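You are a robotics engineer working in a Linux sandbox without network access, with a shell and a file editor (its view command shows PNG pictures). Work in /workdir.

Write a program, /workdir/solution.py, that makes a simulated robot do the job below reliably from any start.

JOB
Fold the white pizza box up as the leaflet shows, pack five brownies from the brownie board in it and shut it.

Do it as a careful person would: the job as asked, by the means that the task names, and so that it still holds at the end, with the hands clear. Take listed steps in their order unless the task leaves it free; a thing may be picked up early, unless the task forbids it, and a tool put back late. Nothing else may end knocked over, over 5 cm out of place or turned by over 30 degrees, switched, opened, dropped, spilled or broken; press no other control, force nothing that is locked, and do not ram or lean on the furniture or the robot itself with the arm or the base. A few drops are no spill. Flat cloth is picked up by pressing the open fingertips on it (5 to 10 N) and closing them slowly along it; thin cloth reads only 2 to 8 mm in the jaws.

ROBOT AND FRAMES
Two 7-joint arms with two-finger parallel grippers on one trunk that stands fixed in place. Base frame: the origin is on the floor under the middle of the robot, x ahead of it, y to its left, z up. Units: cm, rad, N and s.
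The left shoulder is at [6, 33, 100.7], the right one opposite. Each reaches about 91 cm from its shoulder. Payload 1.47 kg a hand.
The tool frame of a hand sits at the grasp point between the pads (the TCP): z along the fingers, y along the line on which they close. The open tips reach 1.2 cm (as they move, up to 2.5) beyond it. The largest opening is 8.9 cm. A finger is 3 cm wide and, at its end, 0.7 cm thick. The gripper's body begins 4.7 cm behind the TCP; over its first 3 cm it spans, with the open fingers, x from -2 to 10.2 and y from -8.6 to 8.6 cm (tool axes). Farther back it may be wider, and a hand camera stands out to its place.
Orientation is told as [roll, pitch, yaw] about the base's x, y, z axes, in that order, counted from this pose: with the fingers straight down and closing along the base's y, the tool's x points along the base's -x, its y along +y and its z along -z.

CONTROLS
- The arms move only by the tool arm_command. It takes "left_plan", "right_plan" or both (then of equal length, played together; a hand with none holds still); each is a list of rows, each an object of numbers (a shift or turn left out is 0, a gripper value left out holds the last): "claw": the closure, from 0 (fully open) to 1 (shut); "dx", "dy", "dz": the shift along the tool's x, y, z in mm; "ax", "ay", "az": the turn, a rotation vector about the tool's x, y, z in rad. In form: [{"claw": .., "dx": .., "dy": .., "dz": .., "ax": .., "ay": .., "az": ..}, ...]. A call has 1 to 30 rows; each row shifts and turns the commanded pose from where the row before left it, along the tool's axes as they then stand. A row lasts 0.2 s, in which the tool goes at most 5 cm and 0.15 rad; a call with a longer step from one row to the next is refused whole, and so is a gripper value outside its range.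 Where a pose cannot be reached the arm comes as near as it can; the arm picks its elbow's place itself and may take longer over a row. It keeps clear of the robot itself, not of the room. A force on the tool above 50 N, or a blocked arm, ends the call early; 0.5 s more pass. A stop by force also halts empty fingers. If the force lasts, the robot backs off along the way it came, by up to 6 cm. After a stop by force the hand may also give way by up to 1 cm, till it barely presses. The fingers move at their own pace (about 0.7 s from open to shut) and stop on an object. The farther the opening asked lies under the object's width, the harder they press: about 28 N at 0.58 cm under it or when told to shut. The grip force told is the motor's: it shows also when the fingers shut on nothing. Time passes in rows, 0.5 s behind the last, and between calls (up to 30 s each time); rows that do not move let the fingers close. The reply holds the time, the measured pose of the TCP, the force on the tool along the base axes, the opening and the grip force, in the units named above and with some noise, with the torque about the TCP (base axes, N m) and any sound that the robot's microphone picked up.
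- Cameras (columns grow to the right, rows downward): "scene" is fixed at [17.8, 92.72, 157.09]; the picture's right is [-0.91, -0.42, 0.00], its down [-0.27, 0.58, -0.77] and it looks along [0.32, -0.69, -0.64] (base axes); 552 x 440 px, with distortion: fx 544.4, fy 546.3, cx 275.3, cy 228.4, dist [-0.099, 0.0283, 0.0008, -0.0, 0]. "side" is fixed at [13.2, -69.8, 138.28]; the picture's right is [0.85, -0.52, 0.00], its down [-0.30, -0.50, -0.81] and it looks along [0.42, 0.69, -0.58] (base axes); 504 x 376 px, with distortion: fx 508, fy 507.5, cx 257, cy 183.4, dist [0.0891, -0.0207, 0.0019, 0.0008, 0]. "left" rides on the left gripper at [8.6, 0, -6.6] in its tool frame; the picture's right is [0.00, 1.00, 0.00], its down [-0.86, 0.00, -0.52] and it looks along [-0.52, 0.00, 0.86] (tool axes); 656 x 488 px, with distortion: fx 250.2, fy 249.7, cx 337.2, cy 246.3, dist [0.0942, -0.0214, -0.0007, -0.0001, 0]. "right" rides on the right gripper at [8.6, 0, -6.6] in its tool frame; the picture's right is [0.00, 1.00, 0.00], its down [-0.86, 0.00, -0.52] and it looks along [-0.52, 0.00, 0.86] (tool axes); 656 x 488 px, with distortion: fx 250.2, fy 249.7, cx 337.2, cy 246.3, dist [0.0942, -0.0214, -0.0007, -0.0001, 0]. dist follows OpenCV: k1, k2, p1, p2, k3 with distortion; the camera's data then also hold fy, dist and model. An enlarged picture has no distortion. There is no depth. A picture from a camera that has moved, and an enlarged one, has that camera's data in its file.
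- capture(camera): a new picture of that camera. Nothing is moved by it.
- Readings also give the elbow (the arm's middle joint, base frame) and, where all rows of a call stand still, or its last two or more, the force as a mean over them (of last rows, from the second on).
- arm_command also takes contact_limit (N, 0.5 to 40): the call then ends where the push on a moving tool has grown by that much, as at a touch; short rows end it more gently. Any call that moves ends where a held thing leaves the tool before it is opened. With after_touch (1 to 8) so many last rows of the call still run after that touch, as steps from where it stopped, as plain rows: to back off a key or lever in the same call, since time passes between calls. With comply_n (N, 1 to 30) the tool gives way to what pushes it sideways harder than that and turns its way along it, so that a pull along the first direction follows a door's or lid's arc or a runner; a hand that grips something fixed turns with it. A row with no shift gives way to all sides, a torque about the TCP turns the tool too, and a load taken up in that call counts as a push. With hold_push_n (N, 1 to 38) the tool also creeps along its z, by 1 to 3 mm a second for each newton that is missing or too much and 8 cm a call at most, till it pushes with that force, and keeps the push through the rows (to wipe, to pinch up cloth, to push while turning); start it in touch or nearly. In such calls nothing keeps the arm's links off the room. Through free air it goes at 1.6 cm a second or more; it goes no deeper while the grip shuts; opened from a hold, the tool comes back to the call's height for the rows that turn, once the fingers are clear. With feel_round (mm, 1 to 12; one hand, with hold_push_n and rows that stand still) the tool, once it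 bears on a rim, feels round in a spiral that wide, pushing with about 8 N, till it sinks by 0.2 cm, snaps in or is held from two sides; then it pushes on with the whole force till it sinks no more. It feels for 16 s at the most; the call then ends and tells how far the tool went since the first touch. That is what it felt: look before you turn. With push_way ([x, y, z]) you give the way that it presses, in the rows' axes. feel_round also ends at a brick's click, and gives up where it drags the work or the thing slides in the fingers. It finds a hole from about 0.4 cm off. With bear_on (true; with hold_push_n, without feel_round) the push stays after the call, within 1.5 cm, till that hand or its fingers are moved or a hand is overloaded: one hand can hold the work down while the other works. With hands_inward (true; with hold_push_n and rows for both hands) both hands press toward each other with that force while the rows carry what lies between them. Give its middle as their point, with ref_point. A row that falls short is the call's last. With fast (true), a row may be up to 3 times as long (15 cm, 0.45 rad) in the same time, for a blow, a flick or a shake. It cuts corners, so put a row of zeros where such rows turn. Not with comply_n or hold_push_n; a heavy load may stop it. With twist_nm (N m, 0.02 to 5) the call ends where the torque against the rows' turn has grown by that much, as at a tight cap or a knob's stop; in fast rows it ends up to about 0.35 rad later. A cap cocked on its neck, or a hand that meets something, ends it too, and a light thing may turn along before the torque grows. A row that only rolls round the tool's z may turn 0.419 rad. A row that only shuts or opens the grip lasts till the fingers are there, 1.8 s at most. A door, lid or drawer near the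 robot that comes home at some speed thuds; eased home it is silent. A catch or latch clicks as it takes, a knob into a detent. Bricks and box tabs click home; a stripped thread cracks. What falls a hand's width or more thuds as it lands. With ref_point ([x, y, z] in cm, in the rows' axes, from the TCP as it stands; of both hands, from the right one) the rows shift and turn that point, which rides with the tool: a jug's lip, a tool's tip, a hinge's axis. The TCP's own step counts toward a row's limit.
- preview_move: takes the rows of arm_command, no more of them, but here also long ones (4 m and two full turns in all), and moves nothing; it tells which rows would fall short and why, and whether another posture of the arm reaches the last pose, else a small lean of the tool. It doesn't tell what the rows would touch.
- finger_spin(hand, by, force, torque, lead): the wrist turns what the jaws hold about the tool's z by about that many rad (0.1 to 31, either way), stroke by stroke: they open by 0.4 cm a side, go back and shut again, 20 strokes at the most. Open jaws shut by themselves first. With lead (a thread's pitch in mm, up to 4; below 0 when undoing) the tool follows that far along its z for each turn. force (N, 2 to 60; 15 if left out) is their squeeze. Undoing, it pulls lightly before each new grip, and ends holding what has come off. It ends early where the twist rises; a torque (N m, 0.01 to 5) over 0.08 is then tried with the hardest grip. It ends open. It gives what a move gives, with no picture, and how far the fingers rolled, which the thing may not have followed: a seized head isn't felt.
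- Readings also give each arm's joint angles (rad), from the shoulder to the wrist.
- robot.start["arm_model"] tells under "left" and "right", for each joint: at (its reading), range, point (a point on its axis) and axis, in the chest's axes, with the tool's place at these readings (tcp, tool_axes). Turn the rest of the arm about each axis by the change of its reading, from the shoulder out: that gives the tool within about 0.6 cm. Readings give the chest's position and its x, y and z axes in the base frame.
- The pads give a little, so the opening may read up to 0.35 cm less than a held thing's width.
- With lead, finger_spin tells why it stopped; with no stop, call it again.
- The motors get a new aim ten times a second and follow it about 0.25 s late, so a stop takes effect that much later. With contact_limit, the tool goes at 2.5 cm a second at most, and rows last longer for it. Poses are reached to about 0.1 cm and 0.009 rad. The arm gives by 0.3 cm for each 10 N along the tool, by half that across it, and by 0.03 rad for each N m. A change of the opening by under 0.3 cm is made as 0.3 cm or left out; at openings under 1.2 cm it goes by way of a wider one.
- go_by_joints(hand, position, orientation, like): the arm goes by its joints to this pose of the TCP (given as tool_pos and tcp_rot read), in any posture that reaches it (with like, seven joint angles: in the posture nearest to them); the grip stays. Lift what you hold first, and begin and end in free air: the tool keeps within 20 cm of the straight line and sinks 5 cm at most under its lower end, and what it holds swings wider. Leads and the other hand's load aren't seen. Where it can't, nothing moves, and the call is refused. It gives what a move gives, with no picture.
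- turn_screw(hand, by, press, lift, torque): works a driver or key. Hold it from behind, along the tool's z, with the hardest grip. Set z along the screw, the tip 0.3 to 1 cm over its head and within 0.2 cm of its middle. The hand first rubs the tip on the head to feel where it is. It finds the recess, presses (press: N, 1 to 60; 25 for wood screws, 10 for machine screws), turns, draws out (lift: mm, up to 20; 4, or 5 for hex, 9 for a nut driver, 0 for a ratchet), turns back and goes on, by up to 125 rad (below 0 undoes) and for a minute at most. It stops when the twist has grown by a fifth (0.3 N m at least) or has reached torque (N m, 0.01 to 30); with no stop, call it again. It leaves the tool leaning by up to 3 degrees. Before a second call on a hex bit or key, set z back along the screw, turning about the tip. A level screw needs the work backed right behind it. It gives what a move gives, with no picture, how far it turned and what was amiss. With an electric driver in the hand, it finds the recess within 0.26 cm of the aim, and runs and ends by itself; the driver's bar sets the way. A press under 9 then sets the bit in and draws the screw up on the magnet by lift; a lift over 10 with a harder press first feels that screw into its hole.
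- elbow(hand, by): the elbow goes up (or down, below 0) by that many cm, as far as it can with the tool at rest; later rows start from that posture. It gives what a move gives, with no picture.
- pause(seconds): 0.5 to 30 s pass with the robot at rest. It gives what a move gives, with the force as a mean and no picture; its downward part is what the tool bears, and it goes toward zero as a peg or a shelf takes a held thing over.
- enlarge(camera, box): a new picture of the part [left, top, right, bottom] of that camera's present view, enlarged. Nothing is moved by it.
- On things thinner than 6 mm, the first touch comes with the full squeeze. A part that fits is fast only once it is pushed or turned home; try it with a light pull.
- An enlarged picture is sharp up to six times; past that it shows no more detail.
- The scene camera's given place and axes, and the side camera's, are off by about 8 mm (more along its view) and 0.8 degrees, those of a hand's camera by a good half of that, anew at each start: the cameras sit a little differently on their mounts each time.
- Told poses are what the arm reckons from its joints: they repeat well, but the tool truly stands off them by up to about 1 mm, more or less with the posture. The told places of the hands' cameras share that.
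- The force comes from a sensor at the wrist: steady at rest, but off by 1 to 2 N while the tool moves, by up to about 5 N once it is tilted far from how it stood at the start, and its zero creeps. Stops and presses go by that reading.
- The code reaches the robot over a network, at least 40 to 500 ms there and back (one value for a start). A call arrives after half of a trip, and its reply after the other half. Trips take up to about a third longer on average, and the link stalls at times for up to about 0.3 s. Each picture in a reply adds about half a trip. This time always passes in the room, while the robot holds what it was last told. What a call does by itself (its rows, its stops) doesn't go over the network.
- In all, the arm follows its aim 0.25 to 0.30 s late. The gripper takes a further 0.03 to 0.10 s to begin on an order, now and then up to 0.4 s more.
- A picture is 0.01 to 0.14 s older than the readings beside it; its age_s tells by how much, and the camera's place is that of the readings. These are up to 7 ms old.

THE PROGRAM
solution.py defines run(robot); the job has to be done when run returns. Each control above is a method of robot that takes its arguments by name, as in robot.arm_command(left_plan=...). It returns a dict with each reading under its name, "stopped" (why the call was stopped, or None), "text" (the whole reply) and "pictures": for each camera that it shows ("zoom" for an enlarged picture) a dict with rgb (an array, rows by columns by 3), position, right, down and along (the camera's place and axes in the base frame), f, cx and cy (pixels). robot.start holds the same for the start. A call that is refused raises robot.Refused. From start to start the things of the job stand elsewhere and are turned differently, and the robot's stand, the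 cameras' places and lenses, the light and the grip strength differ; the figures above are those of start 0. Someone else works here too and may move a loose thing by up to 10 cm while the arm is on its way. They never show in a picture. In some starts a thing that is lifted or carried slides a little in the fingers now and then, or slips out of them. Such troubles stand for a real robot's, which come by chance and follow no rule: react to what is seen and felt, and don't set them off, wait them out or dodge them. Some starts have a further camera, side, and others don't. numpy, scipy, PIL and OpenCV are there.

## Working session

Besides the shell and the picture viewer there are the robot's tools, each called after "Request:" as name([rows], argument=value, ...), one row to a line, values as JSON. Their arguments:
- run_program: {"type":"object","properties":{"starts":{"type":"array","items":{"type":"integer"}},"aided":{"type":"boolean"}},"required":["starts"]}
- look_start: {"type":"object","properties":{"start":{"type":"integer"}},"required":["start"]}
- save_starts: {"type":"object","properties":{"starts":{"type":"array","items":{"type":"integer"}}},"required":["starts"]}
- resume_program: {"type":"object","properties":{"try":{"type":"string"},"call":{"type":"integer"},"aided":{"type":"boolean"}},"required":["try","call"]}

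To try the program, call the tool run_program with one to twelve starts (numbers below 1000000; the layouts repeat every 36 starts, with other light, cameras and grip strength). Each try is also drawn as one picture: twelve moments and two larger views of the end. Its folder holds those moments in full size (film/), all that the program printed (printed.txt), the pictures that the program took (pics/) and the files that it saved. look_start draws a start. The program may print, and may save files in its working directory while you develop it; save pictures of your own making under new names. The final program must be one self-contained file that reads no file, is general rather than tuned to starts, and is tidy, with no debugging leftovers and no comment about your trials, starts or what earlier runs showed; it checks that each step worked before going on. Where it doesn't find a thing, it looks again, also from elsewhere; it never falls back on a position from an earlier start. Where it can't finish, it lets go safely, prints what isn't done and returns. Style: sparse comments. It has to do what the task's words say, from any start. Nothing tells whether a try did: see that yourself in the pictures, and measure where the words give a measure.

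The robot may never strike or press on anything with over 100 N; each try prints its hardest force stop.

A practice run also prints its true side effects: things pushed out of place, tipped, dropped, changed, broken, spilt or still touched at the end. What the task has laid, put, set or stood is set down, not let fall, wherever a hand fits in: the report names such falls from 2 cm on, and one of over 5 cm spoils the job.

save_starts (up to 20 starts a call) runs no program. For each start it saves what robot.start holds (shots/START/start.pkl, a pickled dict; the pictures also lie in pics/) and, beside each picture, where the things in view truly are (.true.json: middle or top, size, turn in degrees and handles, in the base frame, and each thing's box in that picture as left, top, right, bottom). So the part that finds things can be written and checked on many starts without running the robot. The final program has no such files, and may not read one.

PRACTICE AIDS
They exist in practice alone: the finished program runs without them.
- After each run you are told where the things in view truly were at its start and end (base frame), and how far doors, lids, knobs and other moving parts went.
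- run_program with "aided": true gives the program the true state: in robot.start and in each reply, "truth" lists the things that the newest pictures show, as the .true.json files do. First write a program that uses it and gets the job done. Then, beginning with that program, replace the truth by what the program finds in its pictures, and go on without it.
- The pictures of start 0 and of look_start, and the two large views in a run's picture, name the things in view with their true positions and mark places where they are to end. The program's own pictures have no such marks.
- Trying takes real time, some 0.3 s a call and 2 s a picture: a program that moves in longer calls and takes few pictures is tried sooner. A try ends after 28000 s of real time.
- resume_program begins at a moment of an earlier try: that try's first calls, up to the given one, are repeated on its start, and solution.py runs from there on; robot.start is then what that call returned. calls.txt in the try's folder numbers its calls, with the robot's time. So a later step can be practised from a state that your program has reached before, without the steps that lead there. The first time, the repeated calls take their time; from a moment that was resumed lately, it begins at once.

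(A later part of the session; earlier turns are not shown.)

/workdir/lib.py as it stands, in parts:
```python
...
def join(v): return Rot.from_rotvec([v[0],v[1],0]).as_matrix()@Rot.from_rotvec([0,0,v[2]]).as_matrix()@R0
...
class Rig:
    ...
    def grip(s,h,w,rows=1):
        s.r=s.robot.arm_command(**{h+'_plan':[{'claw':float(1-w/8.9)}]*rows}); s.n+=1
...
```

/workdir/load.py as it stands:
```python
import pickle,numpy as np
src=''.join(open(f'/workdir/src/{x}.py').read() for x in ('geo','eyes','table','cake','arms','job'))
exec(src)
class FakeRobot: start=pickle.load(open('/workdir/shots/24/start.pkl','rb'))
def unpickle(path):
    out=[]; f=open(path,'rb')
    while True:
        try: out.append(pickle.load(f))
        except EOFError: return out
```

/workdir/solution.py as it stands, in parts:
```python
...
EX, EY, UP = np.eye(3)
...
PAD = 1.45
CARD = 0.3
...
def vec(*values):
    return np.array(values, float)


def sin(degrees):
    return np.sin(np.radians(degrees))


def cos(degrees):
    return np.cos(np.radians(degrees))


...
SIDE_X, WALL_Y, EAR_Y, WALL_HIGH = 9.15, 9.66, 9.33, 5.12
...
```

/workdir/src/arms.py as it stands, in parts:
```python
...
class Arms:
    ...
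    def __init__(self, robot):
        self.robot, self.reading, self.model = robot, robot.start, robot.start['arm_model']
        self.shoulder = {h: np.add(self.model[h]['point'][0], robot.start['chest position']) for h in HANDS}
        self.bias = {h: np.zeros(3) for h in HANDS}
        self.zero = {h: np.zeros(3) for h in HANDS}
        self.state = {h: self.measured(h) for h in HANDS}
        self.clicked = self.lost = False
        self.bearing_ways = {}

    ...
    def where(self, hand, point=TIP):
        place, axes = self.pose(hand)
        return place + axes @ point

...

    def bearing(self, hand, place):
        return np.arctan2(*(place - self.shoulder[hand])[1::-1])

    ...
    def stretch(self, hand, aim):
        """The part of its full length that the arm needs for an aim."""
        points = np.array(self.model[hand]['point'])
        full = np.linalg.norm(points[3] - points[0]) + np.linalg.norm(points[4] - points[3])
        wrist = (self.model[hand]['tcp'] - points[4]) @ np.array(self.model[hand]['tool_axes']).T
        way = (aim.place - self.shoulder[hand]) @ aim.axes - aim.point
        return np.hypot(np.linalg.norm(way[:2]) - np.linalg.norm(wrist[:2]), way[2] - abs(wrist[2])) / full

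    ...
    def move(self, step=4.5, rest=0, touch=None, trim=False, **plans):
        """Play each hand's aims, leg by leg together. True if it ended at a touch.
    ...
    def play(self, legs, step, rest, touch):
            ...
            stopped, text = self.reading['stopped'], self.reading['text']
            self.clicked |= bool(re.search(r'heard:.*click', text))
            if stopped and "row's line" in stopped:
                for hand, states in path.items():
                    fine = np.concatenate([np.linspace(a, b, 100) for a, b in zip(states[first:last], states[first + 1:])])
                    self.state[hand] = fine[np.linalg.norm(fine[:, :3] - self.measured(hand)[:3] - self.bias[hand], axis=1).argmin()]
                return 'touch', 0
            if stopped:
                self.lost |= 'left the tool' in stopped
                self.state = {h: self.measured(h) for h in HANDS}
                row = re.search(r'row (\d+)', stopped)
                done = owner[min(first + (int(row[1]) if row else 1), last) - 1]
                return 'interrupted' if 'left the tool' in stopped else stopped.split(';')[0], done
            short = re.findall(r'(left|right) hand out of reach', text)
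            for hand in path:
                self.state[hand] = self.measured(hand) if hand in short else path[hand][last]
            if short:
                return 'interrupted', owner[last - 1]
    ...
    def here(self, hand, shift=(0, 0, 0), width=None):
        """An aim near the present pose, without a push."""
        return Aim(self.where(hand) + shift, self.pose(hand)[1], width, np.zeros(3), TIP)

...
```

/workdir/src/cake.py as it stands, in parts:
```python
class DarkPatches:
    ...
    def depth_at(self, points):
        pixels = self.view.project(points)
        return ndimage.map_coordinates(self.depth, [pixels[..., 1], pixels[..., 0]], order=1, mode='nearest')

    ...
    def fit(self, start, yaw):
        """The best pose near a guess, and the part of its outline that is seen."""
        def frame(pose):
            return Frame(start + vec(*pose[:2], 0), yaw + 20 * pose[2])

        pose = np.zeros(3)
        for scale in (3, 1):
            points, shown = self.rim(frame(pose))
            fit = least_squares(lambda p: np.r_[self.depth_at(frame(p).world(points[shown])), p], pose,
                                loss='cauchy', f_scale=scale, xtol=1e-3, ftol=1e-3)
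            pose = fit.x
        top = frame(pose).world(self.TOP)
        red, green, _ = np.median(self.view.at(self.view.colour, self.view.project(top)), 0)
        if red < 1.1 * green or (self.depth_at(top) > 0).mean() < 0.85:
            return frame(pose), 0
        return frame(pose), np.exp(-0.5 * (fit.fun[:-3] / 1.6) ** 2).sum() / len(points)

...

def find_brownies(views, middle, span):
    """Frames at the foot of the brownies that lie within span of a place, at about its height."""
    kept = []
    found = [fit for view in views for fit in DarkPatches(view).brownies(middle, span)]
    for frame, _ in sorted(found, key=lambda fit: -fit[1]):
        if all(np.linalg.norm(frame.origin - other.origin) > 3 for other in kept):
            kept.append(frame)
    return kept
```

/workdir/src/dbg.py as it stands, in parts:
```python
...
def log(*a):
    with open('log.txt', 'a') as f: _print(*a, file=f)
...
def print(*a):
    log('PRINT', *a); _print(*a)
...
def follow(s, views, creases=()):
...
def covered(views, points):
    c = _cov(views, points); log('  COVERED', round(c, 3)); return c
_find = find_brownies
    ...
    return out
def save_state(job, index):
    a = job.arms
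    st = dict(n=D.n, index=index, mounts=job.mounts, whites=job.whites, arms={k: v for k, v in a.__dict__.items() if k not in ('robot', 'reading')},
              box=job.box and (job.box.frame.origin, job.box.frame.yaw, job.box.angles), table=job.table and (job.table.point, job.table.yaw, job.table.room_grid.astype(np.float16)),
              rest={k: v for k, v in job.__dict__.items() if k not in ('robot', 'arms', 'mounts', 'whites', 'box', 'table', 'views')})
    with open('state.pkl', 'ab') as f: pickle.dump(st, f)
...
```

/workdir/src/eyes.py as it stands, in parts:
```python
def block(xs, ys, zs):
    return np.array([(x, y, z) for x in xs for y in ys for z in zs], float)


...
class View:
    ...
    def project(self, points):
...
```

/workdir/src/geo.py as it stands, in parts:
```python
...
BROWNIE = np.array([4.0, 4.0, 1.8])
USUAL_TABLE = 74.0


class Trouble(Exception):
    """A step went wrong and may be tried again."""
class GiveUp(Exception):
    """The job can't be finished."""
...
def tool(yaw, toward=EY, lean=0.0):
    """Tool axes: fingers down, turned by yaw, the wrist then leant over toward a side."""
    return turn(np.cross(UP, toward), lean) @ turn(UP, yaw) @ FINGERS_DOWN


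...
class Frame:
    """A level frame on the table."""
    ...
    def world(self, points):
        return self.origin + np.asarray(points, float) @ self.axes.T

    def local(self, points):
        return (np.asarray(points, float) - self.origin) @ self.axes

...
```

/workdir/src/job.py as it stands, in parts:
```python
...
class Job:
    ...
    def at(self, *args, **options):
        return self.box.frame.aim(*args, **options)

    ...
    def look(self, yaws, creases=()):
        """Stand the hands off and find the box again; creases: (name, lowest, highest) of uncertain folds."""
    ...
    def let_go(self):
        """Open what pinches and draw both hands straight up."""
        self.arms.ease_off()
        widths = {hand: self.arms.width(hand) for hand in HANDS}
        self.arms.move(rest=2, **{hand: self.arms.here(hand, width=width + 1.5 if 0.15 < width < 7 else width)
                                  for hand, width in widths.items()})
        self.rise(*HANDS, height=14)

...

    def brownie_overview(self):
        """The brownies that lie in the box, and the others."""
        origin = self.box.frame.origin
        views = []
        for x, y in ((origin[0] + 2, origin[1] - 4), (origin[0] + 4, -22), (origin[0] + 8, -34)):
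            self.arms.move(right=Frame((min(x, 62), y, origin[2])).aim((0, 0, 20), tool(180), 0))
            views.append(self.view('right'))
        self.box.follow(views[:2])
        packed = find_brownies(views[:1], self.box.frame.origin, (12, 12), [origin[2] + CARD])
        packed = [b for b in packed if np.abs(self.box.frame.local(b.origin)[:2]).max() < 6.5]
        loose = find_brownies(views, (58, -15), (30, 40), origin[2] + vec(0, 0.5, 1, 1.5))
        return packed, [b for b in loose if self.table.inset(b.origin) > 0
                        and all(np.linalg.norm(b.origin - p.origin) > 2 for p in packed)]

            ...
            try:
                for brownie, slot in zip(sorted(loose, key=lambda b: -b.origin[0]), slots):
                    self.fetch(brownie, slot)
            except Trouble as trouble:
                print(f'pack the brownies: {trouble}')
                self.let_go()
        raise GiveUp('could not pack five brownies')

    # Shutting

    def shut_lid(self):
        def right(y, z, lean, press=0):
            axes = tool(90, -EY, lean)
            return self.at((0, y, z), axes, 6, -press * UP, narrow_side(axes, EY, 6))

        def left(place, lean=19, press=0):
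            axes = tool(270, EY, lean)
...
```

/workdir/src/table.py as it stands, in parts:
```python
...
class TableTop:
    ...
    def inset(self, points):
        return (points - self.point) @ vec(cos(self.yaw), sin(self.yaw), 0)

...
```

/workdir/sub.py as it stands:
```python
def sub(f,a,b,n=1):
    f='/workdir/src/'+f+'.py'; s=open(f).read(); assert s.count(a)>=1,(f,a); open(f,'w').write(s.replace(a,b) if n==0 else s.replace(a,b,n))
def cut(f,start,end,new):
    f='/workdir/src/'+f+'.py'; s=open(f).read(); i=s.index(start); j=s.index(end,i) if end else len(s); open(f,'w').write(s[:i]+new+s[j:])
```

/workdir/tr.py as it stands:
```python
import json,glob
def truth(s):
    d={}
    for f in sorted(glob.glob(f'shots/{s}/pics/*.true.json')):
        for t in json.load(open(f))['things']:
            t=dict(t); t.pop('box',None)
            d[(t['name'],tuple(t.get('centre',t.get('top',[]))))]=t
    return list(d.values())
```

```bash
cd /workdir && cat > /tmp/e.py <<'EOF'
from sub import *
cut('cake', "        top = frame(pose).world(self.TOP)", "        return frame(pose), np.exp", '''        top, around = frame(pose).world(self.TOP), frame(pose).world(points[shown] * (1.3, 1.3, 1))
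        if shown.mean() < 0.5 or (self.depth_at(top) > 0).mean() < 0.85:
            return frame(pose), 0
        (red, green, _), beside = (np.median(self.view.at(self.view.colour, self.view.project(p)), 0) for p in (top, around))
        if red < 1.15 * green or beside[1] < 1.45 * green:
            return frame(pose), 0
''')
cut('job', "    def brownie_overview(self):", "    # Shutting", '''    def look_down(self, x, y):
        self.arms.move(right=Frame((x, y, self.box.frame.origin[2])).aim(20 * UP, tool(180, -EX, 22), 0))
        return self.view('right')

    def in_box(self, brownie, margin=0):
        return np.abs(self.box.frame.local(brownie.origin)[:2]).max() < SIDE_X - 1.5 + margin

    def packed(self):
        """The brownies that lie in the box."""
        view = self.look_down(*self.box.frame.world((-6, -2, 0))[:2])
        if not self.box.follow([view]):
            self.look((180, 180))
            view = self.look_down(*self.box.frame.world((-6, -2, 0))[:2])
        return [b for b in find_brownies([view], self.box.frame.origin + CARD * UP, 11) if self.in_box(b)]

    def loose(self, wanted):
        """The brownies that lie outside the box."""
        origin, views = self.box.frame.origin, []
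        edge = origin[0] - self.table.inset(origin)
        for ahead, y in ((18, -28), (3, -28), (12, -12), (26, -20), (10, -36), (12, 2)):
            views.append(self.look_down(edge + ahead, y))
            found = [b for b in find_brownies(views, vec(edge + 25, -22, origin[2] + BOARD), 38)
                     if self.table.inset(b.origin) > 0 and not self.in_box(b, 2)]
            if len(found) >= wanted:
                break
        return found

    def free_slot(self, packed):
        """A place in the box with room for a brownie and the fingers."""
        for slot in [*SLOTS, *block((6.2, -6.2, 4, -4, 2, -2, 0), (5, -4, 0.5), [0])[:, :2]]:
            half = [2 * (abs(cos(b.yaw - self.box.frame.yaw)) + abs(sin(b.yaw - self.box.frame.yaw))) for b in packed]
            if all((np.abs(self.box.frame.local(b.origin)[:2] - slot) > (2.2 + h, 3.4 + h)).any() for b, h in zip(packed, half)):
                return Frame(self.box.frame.world((*slot, CARD)), self.box.frame.yaw)
        raise GiveUp('there is no room for another brownie')

    @staticmethod
    def over(frame, lean, height, width=None):
        """Fingers square to a frame and leant about their closing line, their lowest corners at a height."""
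        return frame.aim((0.3 * sin(lean), 0, height + PAD * sin(lean)), tool(180, -EX, lean), width)

    def grasp(self, brownie):
        """The frame and the least lean with which a brownie is within reach."""
        frame = Frame(brownie.origin, (brownie.yaw + 45) % 90 - 45)
        return frame, next((lean for lean in range(0, 50, 4)
                            if self.arms.stretch('right', self.over(frame, lean, 6)) < 0.965), 50)

    def take(self, brownie):
        """Look closely, then grip gently. Returns the frame and the lean of the grasp."""
        table = self.box.frame.origin[2]
        for _ in range(3):
            frame, lean = self.grasp(brownie)
            self.arms.move(right=[self.over(frame, lean, z, 6) for z in (11, 6)], trim=True)
            view = self.view('right')
            ring = brownie.world([(3.6 * cos(a), 3.6 * sin(a), 0) for a in range(0, 360, 10)])
            level = table + BOARD * (covered([view], ring) > 0.3)
            near = [b for b in find_brownies([view], vec(*brownie.origin[:2], level), 14) if not self.in_box(b, 2)]
            if not near:
                break
            brownie = min(near, key=lambda b: np.linalg.norm(b.origin - frame.origin))
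            if np.linalg.norm(brownie.origin - frame.origin) < 2:
                frame = self.grasp(brownie)[0]
                self.arms.move(right=self.over(frame, lean, 2.6))
                if self.arms.move(right=self.over(frame, lean, 0.35), step=0.5, touch=4):
                    raise Trouble('something is in the way of the fingers')
                self.arms.move(right=self.over(frame, lean, 0.35, 3.6), rest=4)
                return frame, lean
        raise Trouble('the brownie is not where it was')

    def carry(self, source, lean, target):
        clear = WALL_HIGH + 1.4
        for aim in (self.over(source, lean, 1.5), self.over(source, lean, clear + target.origin[2] - source.origin[2]),
                    self.over(target, lean, clear), self.over(target, lean, 2.6)):
            self.arms.move(right=aim, step=3)
            if self.arms.grip('right') < 0.5:
                raise Trouble('the brownie is not in the fingers')
        self.arms.move(right=self.over(target, lean, 0.4), step=0.5, touch=4)
        if target.local(self.arms.where('right'))[2] > 1.5 + PAD * sin(lean):
            self.arms.move(right=[self.over(target, lean, clear), self.over(source, lean, clear), self.over(source, lean, 0.4)], step=3)
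            raise Trouble('something is in the way of the brownie')
        self.arms.move(right=self.arms.here('right', width=4.9), rest=2)
        self.arms.move(right=self.over(target, lean, 9))

    def pack(self):
        """The farthest brownie goes first and to the far side, where the hand has room to lean."""
        for _ in range(12):
            packed = self.packed()
            if len(packed) >= len(SLOTS):
                return
            loose = self.loose(len(SLOTS) - len(packed))
            try:
                if loose:
                    self.carry(*self.take(max(loose, key=lambda b: b.origin[0])), self.free_slot(packed))
            except Trouble as trouble:
                print(f'pack a brownie: {trouble}')
                self.let_go()
        raise GiveUp('could not pack five brownies')

''')
sub('geo', "USUAL_TABLE = 74.0\n", "BOARD = 1.0\nSLOTS = ((5, 3.8), (3, -3), (0, 3.8), (-3, -3), (-5, 3.8))\nUSUAL_TABLE = 74.0\n")
sub('arms', "    def bearing(self", "    def grip(self, hand):\n        return self.reading[hand + '_grip_force']\n\n    def bearing(self")
sub('arms', "self.clicked = self.lost = False", "self.clicked = False")
sub('arms', "                self.lost |= 'left the tool' in stopped\n", "")
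cut('dbg', "def find_brownies(", "def save_state", '''def find_brownies(views, middle, span):
    t0 = _time.process_time(); out = _find(views, middle, span)
    T = {tuple(t['centre']): t for v in views[-1:] for t in v.truth or [] if t['name'] == 'brownie'}
    def err(b):
        if not T: return ' '.join(f'{x:.1f}' for x in (*b.origin, b.yaw))
        c = min(T, key=lambda c: np.linalg.norm(b.origin - c)); return ' '.join(f'{x:.1f}' for x in (*(b.origin + (0, 0, .9) - c), (b.yaw - T[c]['yaw'] + 45) % 90 - 45))
    log(f'  BROWNIES {len(out)} of {len(T)} {_time.process_time()-t0:.1f}s', ' | '.join(err(b) for b in out))
    return out
''')
EOF
python3 /tmp/e.py && python3 t_cake.py shots | cut -c1-8 | tr '\n' ' '; python3 t_cake.py 062_start13 | cut -c1-9 | tr '\n' ' '; python3 - <<'EOF'
from load import *
from tr import *
j=Job(FakeRobot)
for s in (27,20,11,26,13):
    print(s,[(round(t['centre'][0]),round(f.yaw),l,round(j.arms.stretch('right',j.over(f,l,6)),3)) for t in sorted((t for t in truth(s) if t['name']=='brownie'),key=lambda t:-t['centre'][0]) for f,l in [j.grasp(Frame(np.subtract(t['centre'],(0,0,.9)),t['yaw']))]])
EOF
./M cheat=1 from=062_start13:14
```

```text
0 5/5 [0 1 5/5 [0 2 5/5 [0 3 5/5 [0 4 10/5 [ 5 6/5 [0 6 4/4 [0 7 5/5 [0 8 4/4 [0 9 5/5 [0 10 4/4 [ 11 5/5 [ 12 7/5 [ 13 5/5 [ 14 4/4 [ 15 6/5 [ 16 5/5 [ 17 6/5 [ 18 5/5 [ 19 5/4 [ 20 5/5 [ 21 5/5 [ 22 5/4 [ 23 5/5 [ 24 5/4 [ 25 5/5 [ 26 5/5 [ 27 5/5 [ 28 5/5 [ 29 4/4 [ 30 5/5 [ 31 4/4 [ 32 5/4 [ 33 5/5 [ 34 5/5 [ 35 8/5 [ 259r 2/1  261r 2/1  263r 3/2  265r 3/2  274r 4/3  283r 3/3  285r 3/3  287r 1/2  289r 4/3  291r 3/3  293r 1/2  295r 4/3  297r 3/3  299r 1/2  301r 4/3  303r 3/3  305r 1/2  27 [(88, -15, 32, np.float64(0.946)), (80, -19, 12, np.float64(0.955)), (78, -13, 8, np.float64(0.955)), (72, -18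, 0, np.float64(0.911)), (70, -10, 0, np.float64(0.885))]
20 [(84, -5, 20, np.float64(0.959)), (76, -9, 4, np.float64(0.947)), (76, -3, 0, np.float64(0.964)), (68, -8, 0, np.float64(0.846)), (67, 0, 0, np.float64(0.834))]
11 [(83, -14, 16, np.float64(0.96)), (80, -21, 12, np.float64(0.957)), (75, -16, 0, np.float64(0.947)), (72, -23, 0, np.float64(0.913)), (65, -19, 0, np.float64(0.805))]
26 [(80, 11, 12, np.float64(0.952)), (72, 14, 0, np.float64(0.929)), (71, 7, 0, np.float64(0.895)), (64, 16, 0, np.float64(0.807)), (63, 9, 0, np.float64(0.769))]
13 [(82, -14, 16, np.float64(0.956)), (80, -21, 12, np.float64(0.942)), (74, -17, 0, np.float64(0.946)), (72, -23, 0, np.float64(0.9)), (65, -19, 0, np.float64(0.804))]
resume 062_start13 call 257
Tue Dec 29 06:08:38 2026
```

Request:
resume_program(try="062_start13", call=257, aided=true)

```text
start 13: the program ran to its end; ended at 660 s after 127 calls; force stops 1, the hardest at 50 N; side effects: none; picture: runs/065_start13/film.png
truly, at the start (base frame, cm): white pizza box middle [64.8, -1.0, 74.2], turned -3.0 degrees; brownie middle [64.7, -25.4, 76.1], turned 71.0 degrees; white pizza box inside top [64.8, -0.8, 74.3], turned -3.0 degrees; brownie middle [79.5, -34.5, 76.0], turned 69.0 degrees; brownie middle [74.0, -24.7, 76.1], turned 73.0 degrees; brownie middle [71.5, -31.7, 76.0], turned 67.0 degrees; brownie middle [82.0, -27.5, 76.1], turned 76.0 degrees; white pizza box left side middle [53.1, -0.5, 74.2], turned to -0.0 degrees (shut 90.0, open 0.0); white pizza box left back ear middle [53.6, 11.7, 74.2], turned to 0.0 degrees (shut 90.0, open 0.0); white pizza box left front ear middle [52.5, -12.7, 74.2], turned to -0.0 degrees (shut 90.0, open 0.0); white pizza box inner wall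 middle [63.9, -19.0, 74.1], turned to -0.0 degrees (shut 90.0, open 0.0); white pizza box wall top middle [64.1, -16.1, 74.2], turned to -0.0 degrees (shut 90.0, open 0.0); brownie board middle [72.7, -28.2, 74.7], turned 71.0 degrees; white pizza box left lid wing middle [55.2, 23.7, 74.2], turned to 0.0 degrees (shut 90.0, open 0.0); white pizza box back wall middle [65.3, 11.2, 74.2], turned to 0.0 degrees (shut 90.0, open 0.0); white pizza box front wall middle [64.2, -13.2, 74.2], turned to 0.0 degrees (shut 90.0, open 0.0)
truly, at the end (base frame, cm): white pizza box middle [55.2, 0.4, 74.1], turned -6.0 degrees; brownie middle [60.6, 3.7, 75.2], turned 84.0 degrees; brownie middle [57.9, -3.0, 75.2], turned 84.0 degrees; brownie middle [55.4, 4.2, 75.2], turned 83.0 degrees; brownie middle [49.9, 4.7, 75.2], turned 84.0 degrees; white pizza box wall top middle [54.1, -8.9, 79.3], turned to 81.8 degrees (shut 90.0, open 0.0); white pizza box front wall middle [54.1, -9.3, 76.7], turned to 89.5 degrees (shut 90.0, open 0.0); white pizza box right front ear middle [60.3, -9.6, 76.7], turned to 89.6 degrees (shut 90.0, open 0.0); white pizza box inner wall middle [54.2, -8.6, 76.8], turned to 97.4 degrees (shut 90.0, open 0.0); white pizza box lid flap middle [54.2, -8.1, 76.5], turned to 85.3 degrees (shut 90.0, open 0.0); white pizza box back wall middle [56.2, 10.1, 76.7], turned to 87.6 degrees (shut 90.0, open 0.0); white pizza box right back ear middle [62.5, 9.0, 76.7], turned to 89.5 degrees (shut 90.0, open 0.0); white pizza box lid middle [55.2, 1.1, 78.9], turned to 94.4 degrees (shut 90.0, open 0.0); white pizza box right side middle [64.3, -0.7, 76.7], turned to 89.6 degrees (shut 90.0, open 0.0); white pizza box right lid wing middle [63.9, -0.2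, 76.9], turned to 89.6 degrees (shut 90.0, open 0.0); white pizza box left lid wing middle [46.6, 1.8, 76.9], turned to 91.3 degrees (shut 90.0, open 0.0)
truly, parts that move: white pizza box left side turns from 90 (shut) to 0 (open) degrees: -0 at the start, -0 to 89.6 on the way, 89.6 at the end; white pizza box left back ear turns from 90 (shut) to 0 (open) degrees: 0 at the start, 0 to 90.6 on the way, 89.7 at the end; white pizza box left front ear turns from 90 (shut) to 0 (open) degrees: -0 at the start, -0 to -0 on the way, -0 at the end; white pizza box inner wall turns from 90 (shut) to 0 (open) degrees: -0 at the start, -0 to 98.6 on the way, 97.4 at the end; white pizza box wall top turns from 90 (shut) to 0 (open) degrees: -0 at the start, -0 to 81.9 on the way, 81.8 at the end; white pizza box left lid wing turns from 90 (shut) to 0 (open) degrees: 0 at the start, -3 to 157.5 on the way, 91.3 at the end; white pizza box back wall turns from 90 (shut) to 0 (open) degrees: 0 at the start, -0.2 to 90.5 on the way, 87.6 at the end; white pizza box front wall turns from 90 (shut) to 0 (open) degrees: 0 at the start, 0 to 90.3 on the way, 89.5 at the end
pack a brownie: the brownie is not in the fingers
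The box is folded, holds five brownies and is shut.
```

```bash
cd /workdir && ./S 065 "" 200 | head -30; ./T 065 13 15 200
```

```text
#### runs/065_start13
  LOOK True 106/138 0.1s at [55.18  0.63 74.05] -6.2 true ([55.2, 0.6, 74.1], -6.0) bw=16 fbe=90 ffe=90 fs=89 fW=89 flap=51 fw=88 iw=95 lid=1 nbe=90 nfe=90 ns=89 nW=92 wt=79
  BROWNIES 0 of 5 0.1s 
  BROWNIES 4 of 5 0.3s -0.1 -0.1 0.1 -0.1 | -0.1 -0.1 0.1 0.3 | -0.1 -0.1 0.1 -0.2 | -0.1 -0.2 0.1 -0.1
  BROWNIES 5 of 5 0.5s -0.1 -0.1 0.1 -0.1 | -0.1 -0.1 0.1 0.3 | -0.1 -0.1 0.1 -0.2 | -0.1 -0.1 0.1 0.1 | -0.1 -0.2 0.1 -0.1
  BROWNIES 2 of 5 0.1s -0.0 -0.0 0.1 -0.3 | 0.0 -0.1 0.1 -0.1
  LOOK True 105/135 0.2s at [55.21  0.54 74.05] -6.3 true ([55.2, 0.6, 74.1], -6.0) bw=15 fbe=90 ffe=90 fs=89 fW=89 flap=51 fw=88 iw=95 lid=2!-1 nbe=90 nfe=90 ns=89 nW=92 wt=81
  BROWNIES 1 of 5 0.1s -0.0 -0.2 0.1 -0.7
  BROWNIES 4 of 5 0.2s -0.1 -0.0 0.1 0.2 | -0.1 -0.0 0.1 -0.7 | -0.1 -0.0 0.1 -0.6 | 0.3 -0.9 0.8 0.0
  BROWNIES 5 of 5 0.6s -0.1 -0.0 0.1 0.2 | -0.1 -0.0 0.1 -0.7 | -0.1 -0.0 0.1 -0.6 | -0.2 -0.1 0.1 0.4 | 0.3 -0.9 0.8 0.0
  BROWNIES 2 of 5 0.1s -0.0 -0.0 0.1 0.2 | -0.0 -0.1 0.1 -0.3
  LOOK True 105/135 0.2s at [55.18  0.55 74.05] -6.2 true ([55.2, 0.6, 74.1], -6.0) bw=14!18 fbe=89 ffe=90 fs=90 fW=89 flap=51 fw=89 iw=95 lid=2!-1 nbe=90 nfe=90 ns=89 nW=92 wt=82
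  BROWNIES 2 of 5 0.1s -0.1 -0.1 0.1 -0.3 | -0.1 -0.2 0.1 0.1
  BROWNIES 4 of 5 0.2s -0.1 -0.0 0.1 0.2 | -0.1 -0.0 0.1 0.1 | 0.3 -0.9 0.8 0.6 | 0.4 -0.8 0.8 0.5
  BROWNIES 5 of 5 0.7s -0.1 -0.0 0.1 0.2 | -0.1 -0.0 0.1 0.1 | 0.3 -0.9 0.8 0.6 | -0.1 -0.1 0.1 0.9 | 0.4 -0.8 0.8 0.5
  BROWNIES 3 of 5 0.2s 0.1 -0.0 0.1 -0.6 | 0.0 -0.1 0.1 0.2 | -0.0 -0.1 0.1 -0.5
  LOOK True 105/137 0.2s at [55.18  0.53 74.05] -6.2 true ([55.2, 0.6, 74.1], -6.0) bw=14!18 fbe=89 ffe=90 fs=90 fW=89 flap=51 fw=89 iw=95 lid=3!-1 nbe=90 nfe=90 ns=89 nW=92 wt=84
  BROWNIES 3 of 5 0.2s -0.1 -0.1 0.1 0.2 | -0.2 -0.1 0.1 -1.0 | -0.0 -0.1 0.1 0.6
  BROWNIES 4 of 5 0.3s -0.1 -0.0 0.1 0.7 | 0.4 -0.8 0.8 0.6 | 0.3 -0.9 0.8 0.2 | 0.4 -0.8 0.8 5.2
  BROWNIES 5 of 5 0.6s -0.1 -0.0 0.1 0.7 | -0.1 -0.1 0.1 0.2 | 0.4 -0.8 0.8 0.6 | 0.3 -0.9 0.8 0.2 | 0.0 -0.9 0.8 8.1
  BROWNIES 1 of 5 0.1s 0.1 -0.0 0.1 0.3
  LOOK True 105/135 0.2s at [55.16  0.51 74.05] -6.3 true ([55.2, 0.6, 74.1], -6.0) bw=14!18 fbe=89 ffe=90 fs=90 fW=89 flap=51 fw=89 iw=95 lid=3!-1 nbe=90 nfe=90 ns=89 nW=92 wt=85!82
  BROWNIES 4 of 5 0.2s -0.1 -0.1 0.1 -0.1 | -0.1 -0.2 0.1 -1.2 | -0.0 -0.2 0.1 2.1 | -0.1 -0.2 0.1 -1.5
  BROWNIES 4 of 5 0.3s 0.5 -0.9 0.8 -0.6 | 0.4 -0.8 0.8 0.5 | 0.3 -0.9 0.8 1.1 | 0.4 -0.9 0.8 1.7
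  BROWNIES 5 of 5 0.6s -0.1 -0.1 0.1 0.5 | 0.5 -0.9 0.8 -0.6 | 0.4 -0.8 0.8 0.5 | 0.3 -0.9 0.8 1.1 | 0.0 -1.0 0.8 5.2
  BROWNIES 1 of 5 0.1s 0.0 -0.1 0.1 0.1
PRINT pack a brownie: the brownie is not in the fingers
  LOOK True 109/138 0.1s at [55.2   0.49 74.05] -6.3 true ([55.2, 0.6, 74.1], -6.0) bw=14!18 fbe=89 ffe=90 fs=89 fW=89 flap=51 fw=88 iw=95 lid=2 nbe=90 nfe=90 ns=89 nW=92 wt=87!82
  BROWNIES 4 of 5 0.2s -0.1 -0.2 0.1 0.4 | 0.0 -0.2 0.1 0.7 | -0.1 -0.2 0.1 -1.1 | 0.0 -0.2 0.1 -0.3
  BROWNIES 5 of 5 0.2s 0.5 -0.9 0.8 -0.7 | 0.4 -0.9 0.8 0.0 | 0.3 -1.0 0.8 1.5 | 0.5 -0.7 1.1 -3.6 | 0.5 -1.0 0.8 0.2
== 15 shut the lid call 364 robot 621s real 434s
[365] 626 l(-0.01 34.21 2.15) F(0 1 0) w0.00 r(0.08 -11.05 2.09) F(0 -0 -1) w6.00  
[366] 629 l(-0.00 20.22 18.34) F(0 1 -0) w0.00 lid=10 
[367] 631 l(0.00 5.40 17.88) F(-0 1 0) w0.00 lid=23 
[368] 634 l(-0.04 -2.00 9.79) F(0 1 1) w0.00 lid=68 
[369] 636 l(-0.20 9.48 5.38) F(1 -0 11) w0.00 bw=86 lid=76 
[370] 638 r(0.07 -13.97 6.97) F(0 -0 -0) w6.00 |l F(1 -1 11)  
[371] 641 r(0.10 -9.88 5.38) F(0 -3 -1) w6.05 |l F(0 1 12) flap=90 
[372] 642 r(0.03 -9.97 4.90) F(2 -2 3) w6.05 g0.5 |l F(0 0 11)  
[373] 644 l(0.05 0.16 9.37) F(0 5 4) w0.00 |r F(1 -3 5) bw=90 lid=66 
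[374] 645 l(0.07 -0.20 8.81) F(0 5 4) w0.00 |r F(1 -3 5) flap=96 lid=69 
[375] 646 l(0.06 -0.36 8.30) F(0 4 5) w0.00 |r F(1 -3 5) flap=100 lid=72 
[376] 647 l(0.06 -0.56 7.54) F(1 3 3) w0.00 |r F(0 -3 5) flap=102 lid=78 
[377] 648 l(0.02 -0.64 7.04) F(-1 4 6) w0.00 |r F(1 -3 5) lid=81 
[378] 649 r(0.10 -16.45 12.51) F(1 -0 -1) w6.00 bw=87 flap=91 lid=87 
[379] 651 l(-0.02 -0.81 5.35) F(-1 1 11) w0.00 flap=85 lid=94 
[381] 657 l(-0.02 -0.73 12.36) F(0 0 -0) w0.00  
[382] 660 l(2.97 17.08 17.33) F(0 -0 0) w0.00 r(3.10 -15.05 17.06) F(0 -0 -0) w0.00  
  LOOK True 239/327 1.0s at [55.07  0.28 74.05] -6.3 true ([55.2, 0.4, 74.1], -6.0) bw=87 fbe=90 ffe=90 fs=90 fW=93 flap=88 fw=92 iw=95 lid=95 nbe=90 nfe=90 ns=97 nW=90 wt=77!82
PRINT The box is folded, holds five brownies and is shut.
```

```bash
cd /workdir && ./T 065 13 14 170 | grep -v -E "BROWNIES|LOOK" | tail -42; grep -n -i "force" runs/065_start13/calls.txt | head; tail -3 runs/065_start13/calls.txt | cut -c1-200
```

```text
[318] 555 r(19.08 -29.47 6.96) F(-0 -0 0) w6.00  
  COVERED 0.944
[320] 556 r(19.23 -29.33 3.62) F(0 0 -0) w6.00  
[321] 558 r(19.22 -29.35 1.40) F(0 -0 0) w6.00  
[322] 559 r(19.22 -29.33 1.43) F(0 -0 0) w3.68 g0.9  
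[323] 560 r(19.23 -29.31 2.54) F(-0 0 -0) w3.68 g1.6  
[324] 562 r(19.16 -29.28 6.92) F(0 1 -0) w3.68 g1.4  
[325] 566 r(-2.98 -3.00 6.66) F(0 0 -0) w3.68 g1.2  
[326] 567 r(-2.93 -2.99 2.73) F(-0 -0 -1) w3.68 g1.4  
[327] 569 r(-2.84 -2.95 0.63) F(-0 0 2) w3.68 g1.6  
[328] 570 r(-2.75 -3.04 0.47) F(-0 0 0) w4.88  
[329] 571 r(-2.95 -2.97 9.18) F(-0 0 0) w4.88  
[330] 572 r(-5.97 -1.90 19.80) F(-0 -0 -1) w0.00  
[332] 576 r(14.11 -26.94 20.09) F(-0 -0 -0) w0.00  
[334] 579 r(-0.83 -28.65 19.95) F(-0 -0 -0) w0.00  
[336] 582 r(11.82 -23.83 6.97) F(0 0 -0) w6.00  
  COVERED 0.944
[338] 583 r(11.84 -23.83 3.59) F(0 -1 0) w6.00  
[339] 585 r(11.87 -23.89 1.30) F(0 -0 0) w6.00  
[340] 587 r(11.90 -23.87 1.34) F(1 -0 1) w3.68 g1.6  
[341] 588 r(11.78 -23.81 2.45) F(-0 0 -0) w3.68 g1.3  
[342] 589 r(11.81 -23.80 6.83) F(-0 -0 -0) w3.68 g1.3  
[343] 591 r(2.66 -8.72 6.74) F(-0 -0 -0) w3.61  stopped in row 7 (right hand): the held thing left the tool; the commanded pose is now the
[344] 593 l(2.93 17.26 17.23) F(0 0 -0) w0.00 r(-5.28 3.91 7.09) F(0 0 0) w3.61  
PRINT pack a brownie: the brownie is not in the fingers
[345] 594 l(2.90 17.44 17.46) F(0 0 -0) w0.00 r(-5.55 3.98 7.39) F(0 -0 -0) w5.13  
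[346] 596 l(2.87 17.57 18.25) F(0 0 0) w0.00 r(-5.84 4.07 14.28) F(-0 -0 -0) w5.13  
[347] 597 r(-6.38 -1.87 20.19) F(-0 0 -0) w0.00  
[349] 600 r(13.83 -27.00 20.23) F(-0 0 -0) w0.00  
[351] 603 r(6.45 -15.37 7.22) F(-0 -0 -0) w6.00  
  COVERED 0.194
[353] 605 r(6.82 -15.15 2.62) F(0 -0 -0) w6.00  
[354] 607 r(6.82 -15.18 0.44) F(0 -0 0) w6.00  
[355] 609 r(6.84 -15.14 0.48) F(1 -0 1) w3.68 g1.6  
[356] 610 r(6.81 -15.07 1.58) F(0 -0 0) w3.68 g1.4  
[357] 611 r(6.85 -15.20 6.84) F(0 -0 -0) w3.68 g1.5  
[358] 613 r(-4.93 3.73 6.84) F(0 -1 -0) w3.68 g1.1  
[359] 614 r(-4.89 3.71 2.92) F(0 0 -0) w3.68 g1.1  
[360] 616 r(-4.95 3.70 0.82) F(0 0 -0) w3.68 g1.6  
[361] 617 r(-4.87 3.62 0.92) F(0 0 -0) w4.83  
[362] 619 r(-4.97 3.72 9.36) F(0 -0 -0) w4.83  
[363] 621 r(-5.91 -2.09 20.02) F(-0 -0 -0) w0.00  
382 659.9 s arm_command
383 660.0 s capture
384 660.1 s capture
```

View /workdir/runs/065_start13/film.png

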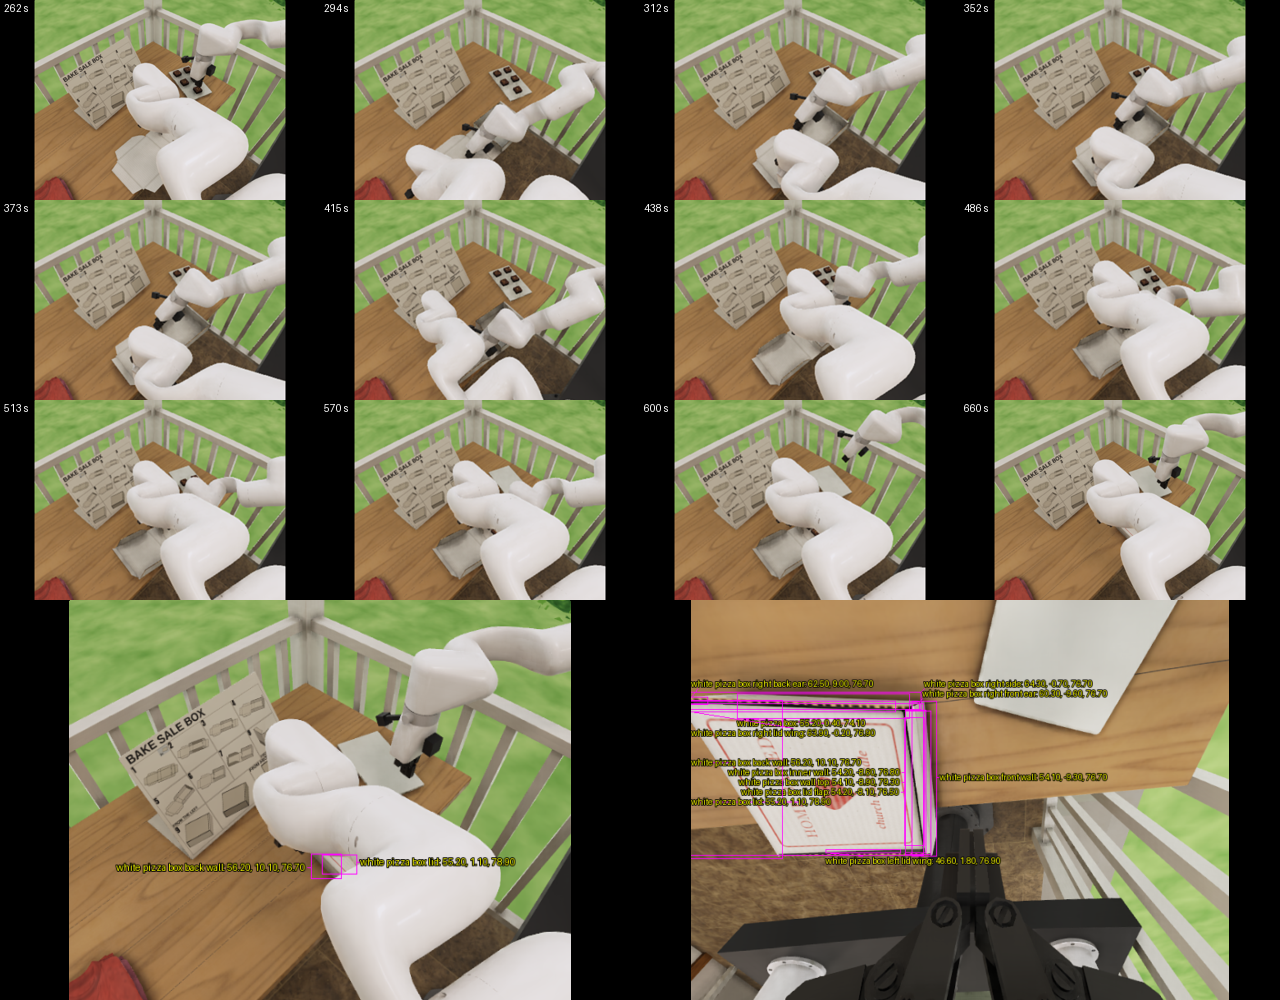

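```bash
cd /workdir
python3 mock.py 2>&1 | tail -2; ./M cheat=0
```

```text
  1 PRINT CRASH Traceback (most recent call last):
  1 == end call 259 robot 2s real 0s
Tue Dec 29 06:18:24 2026
```

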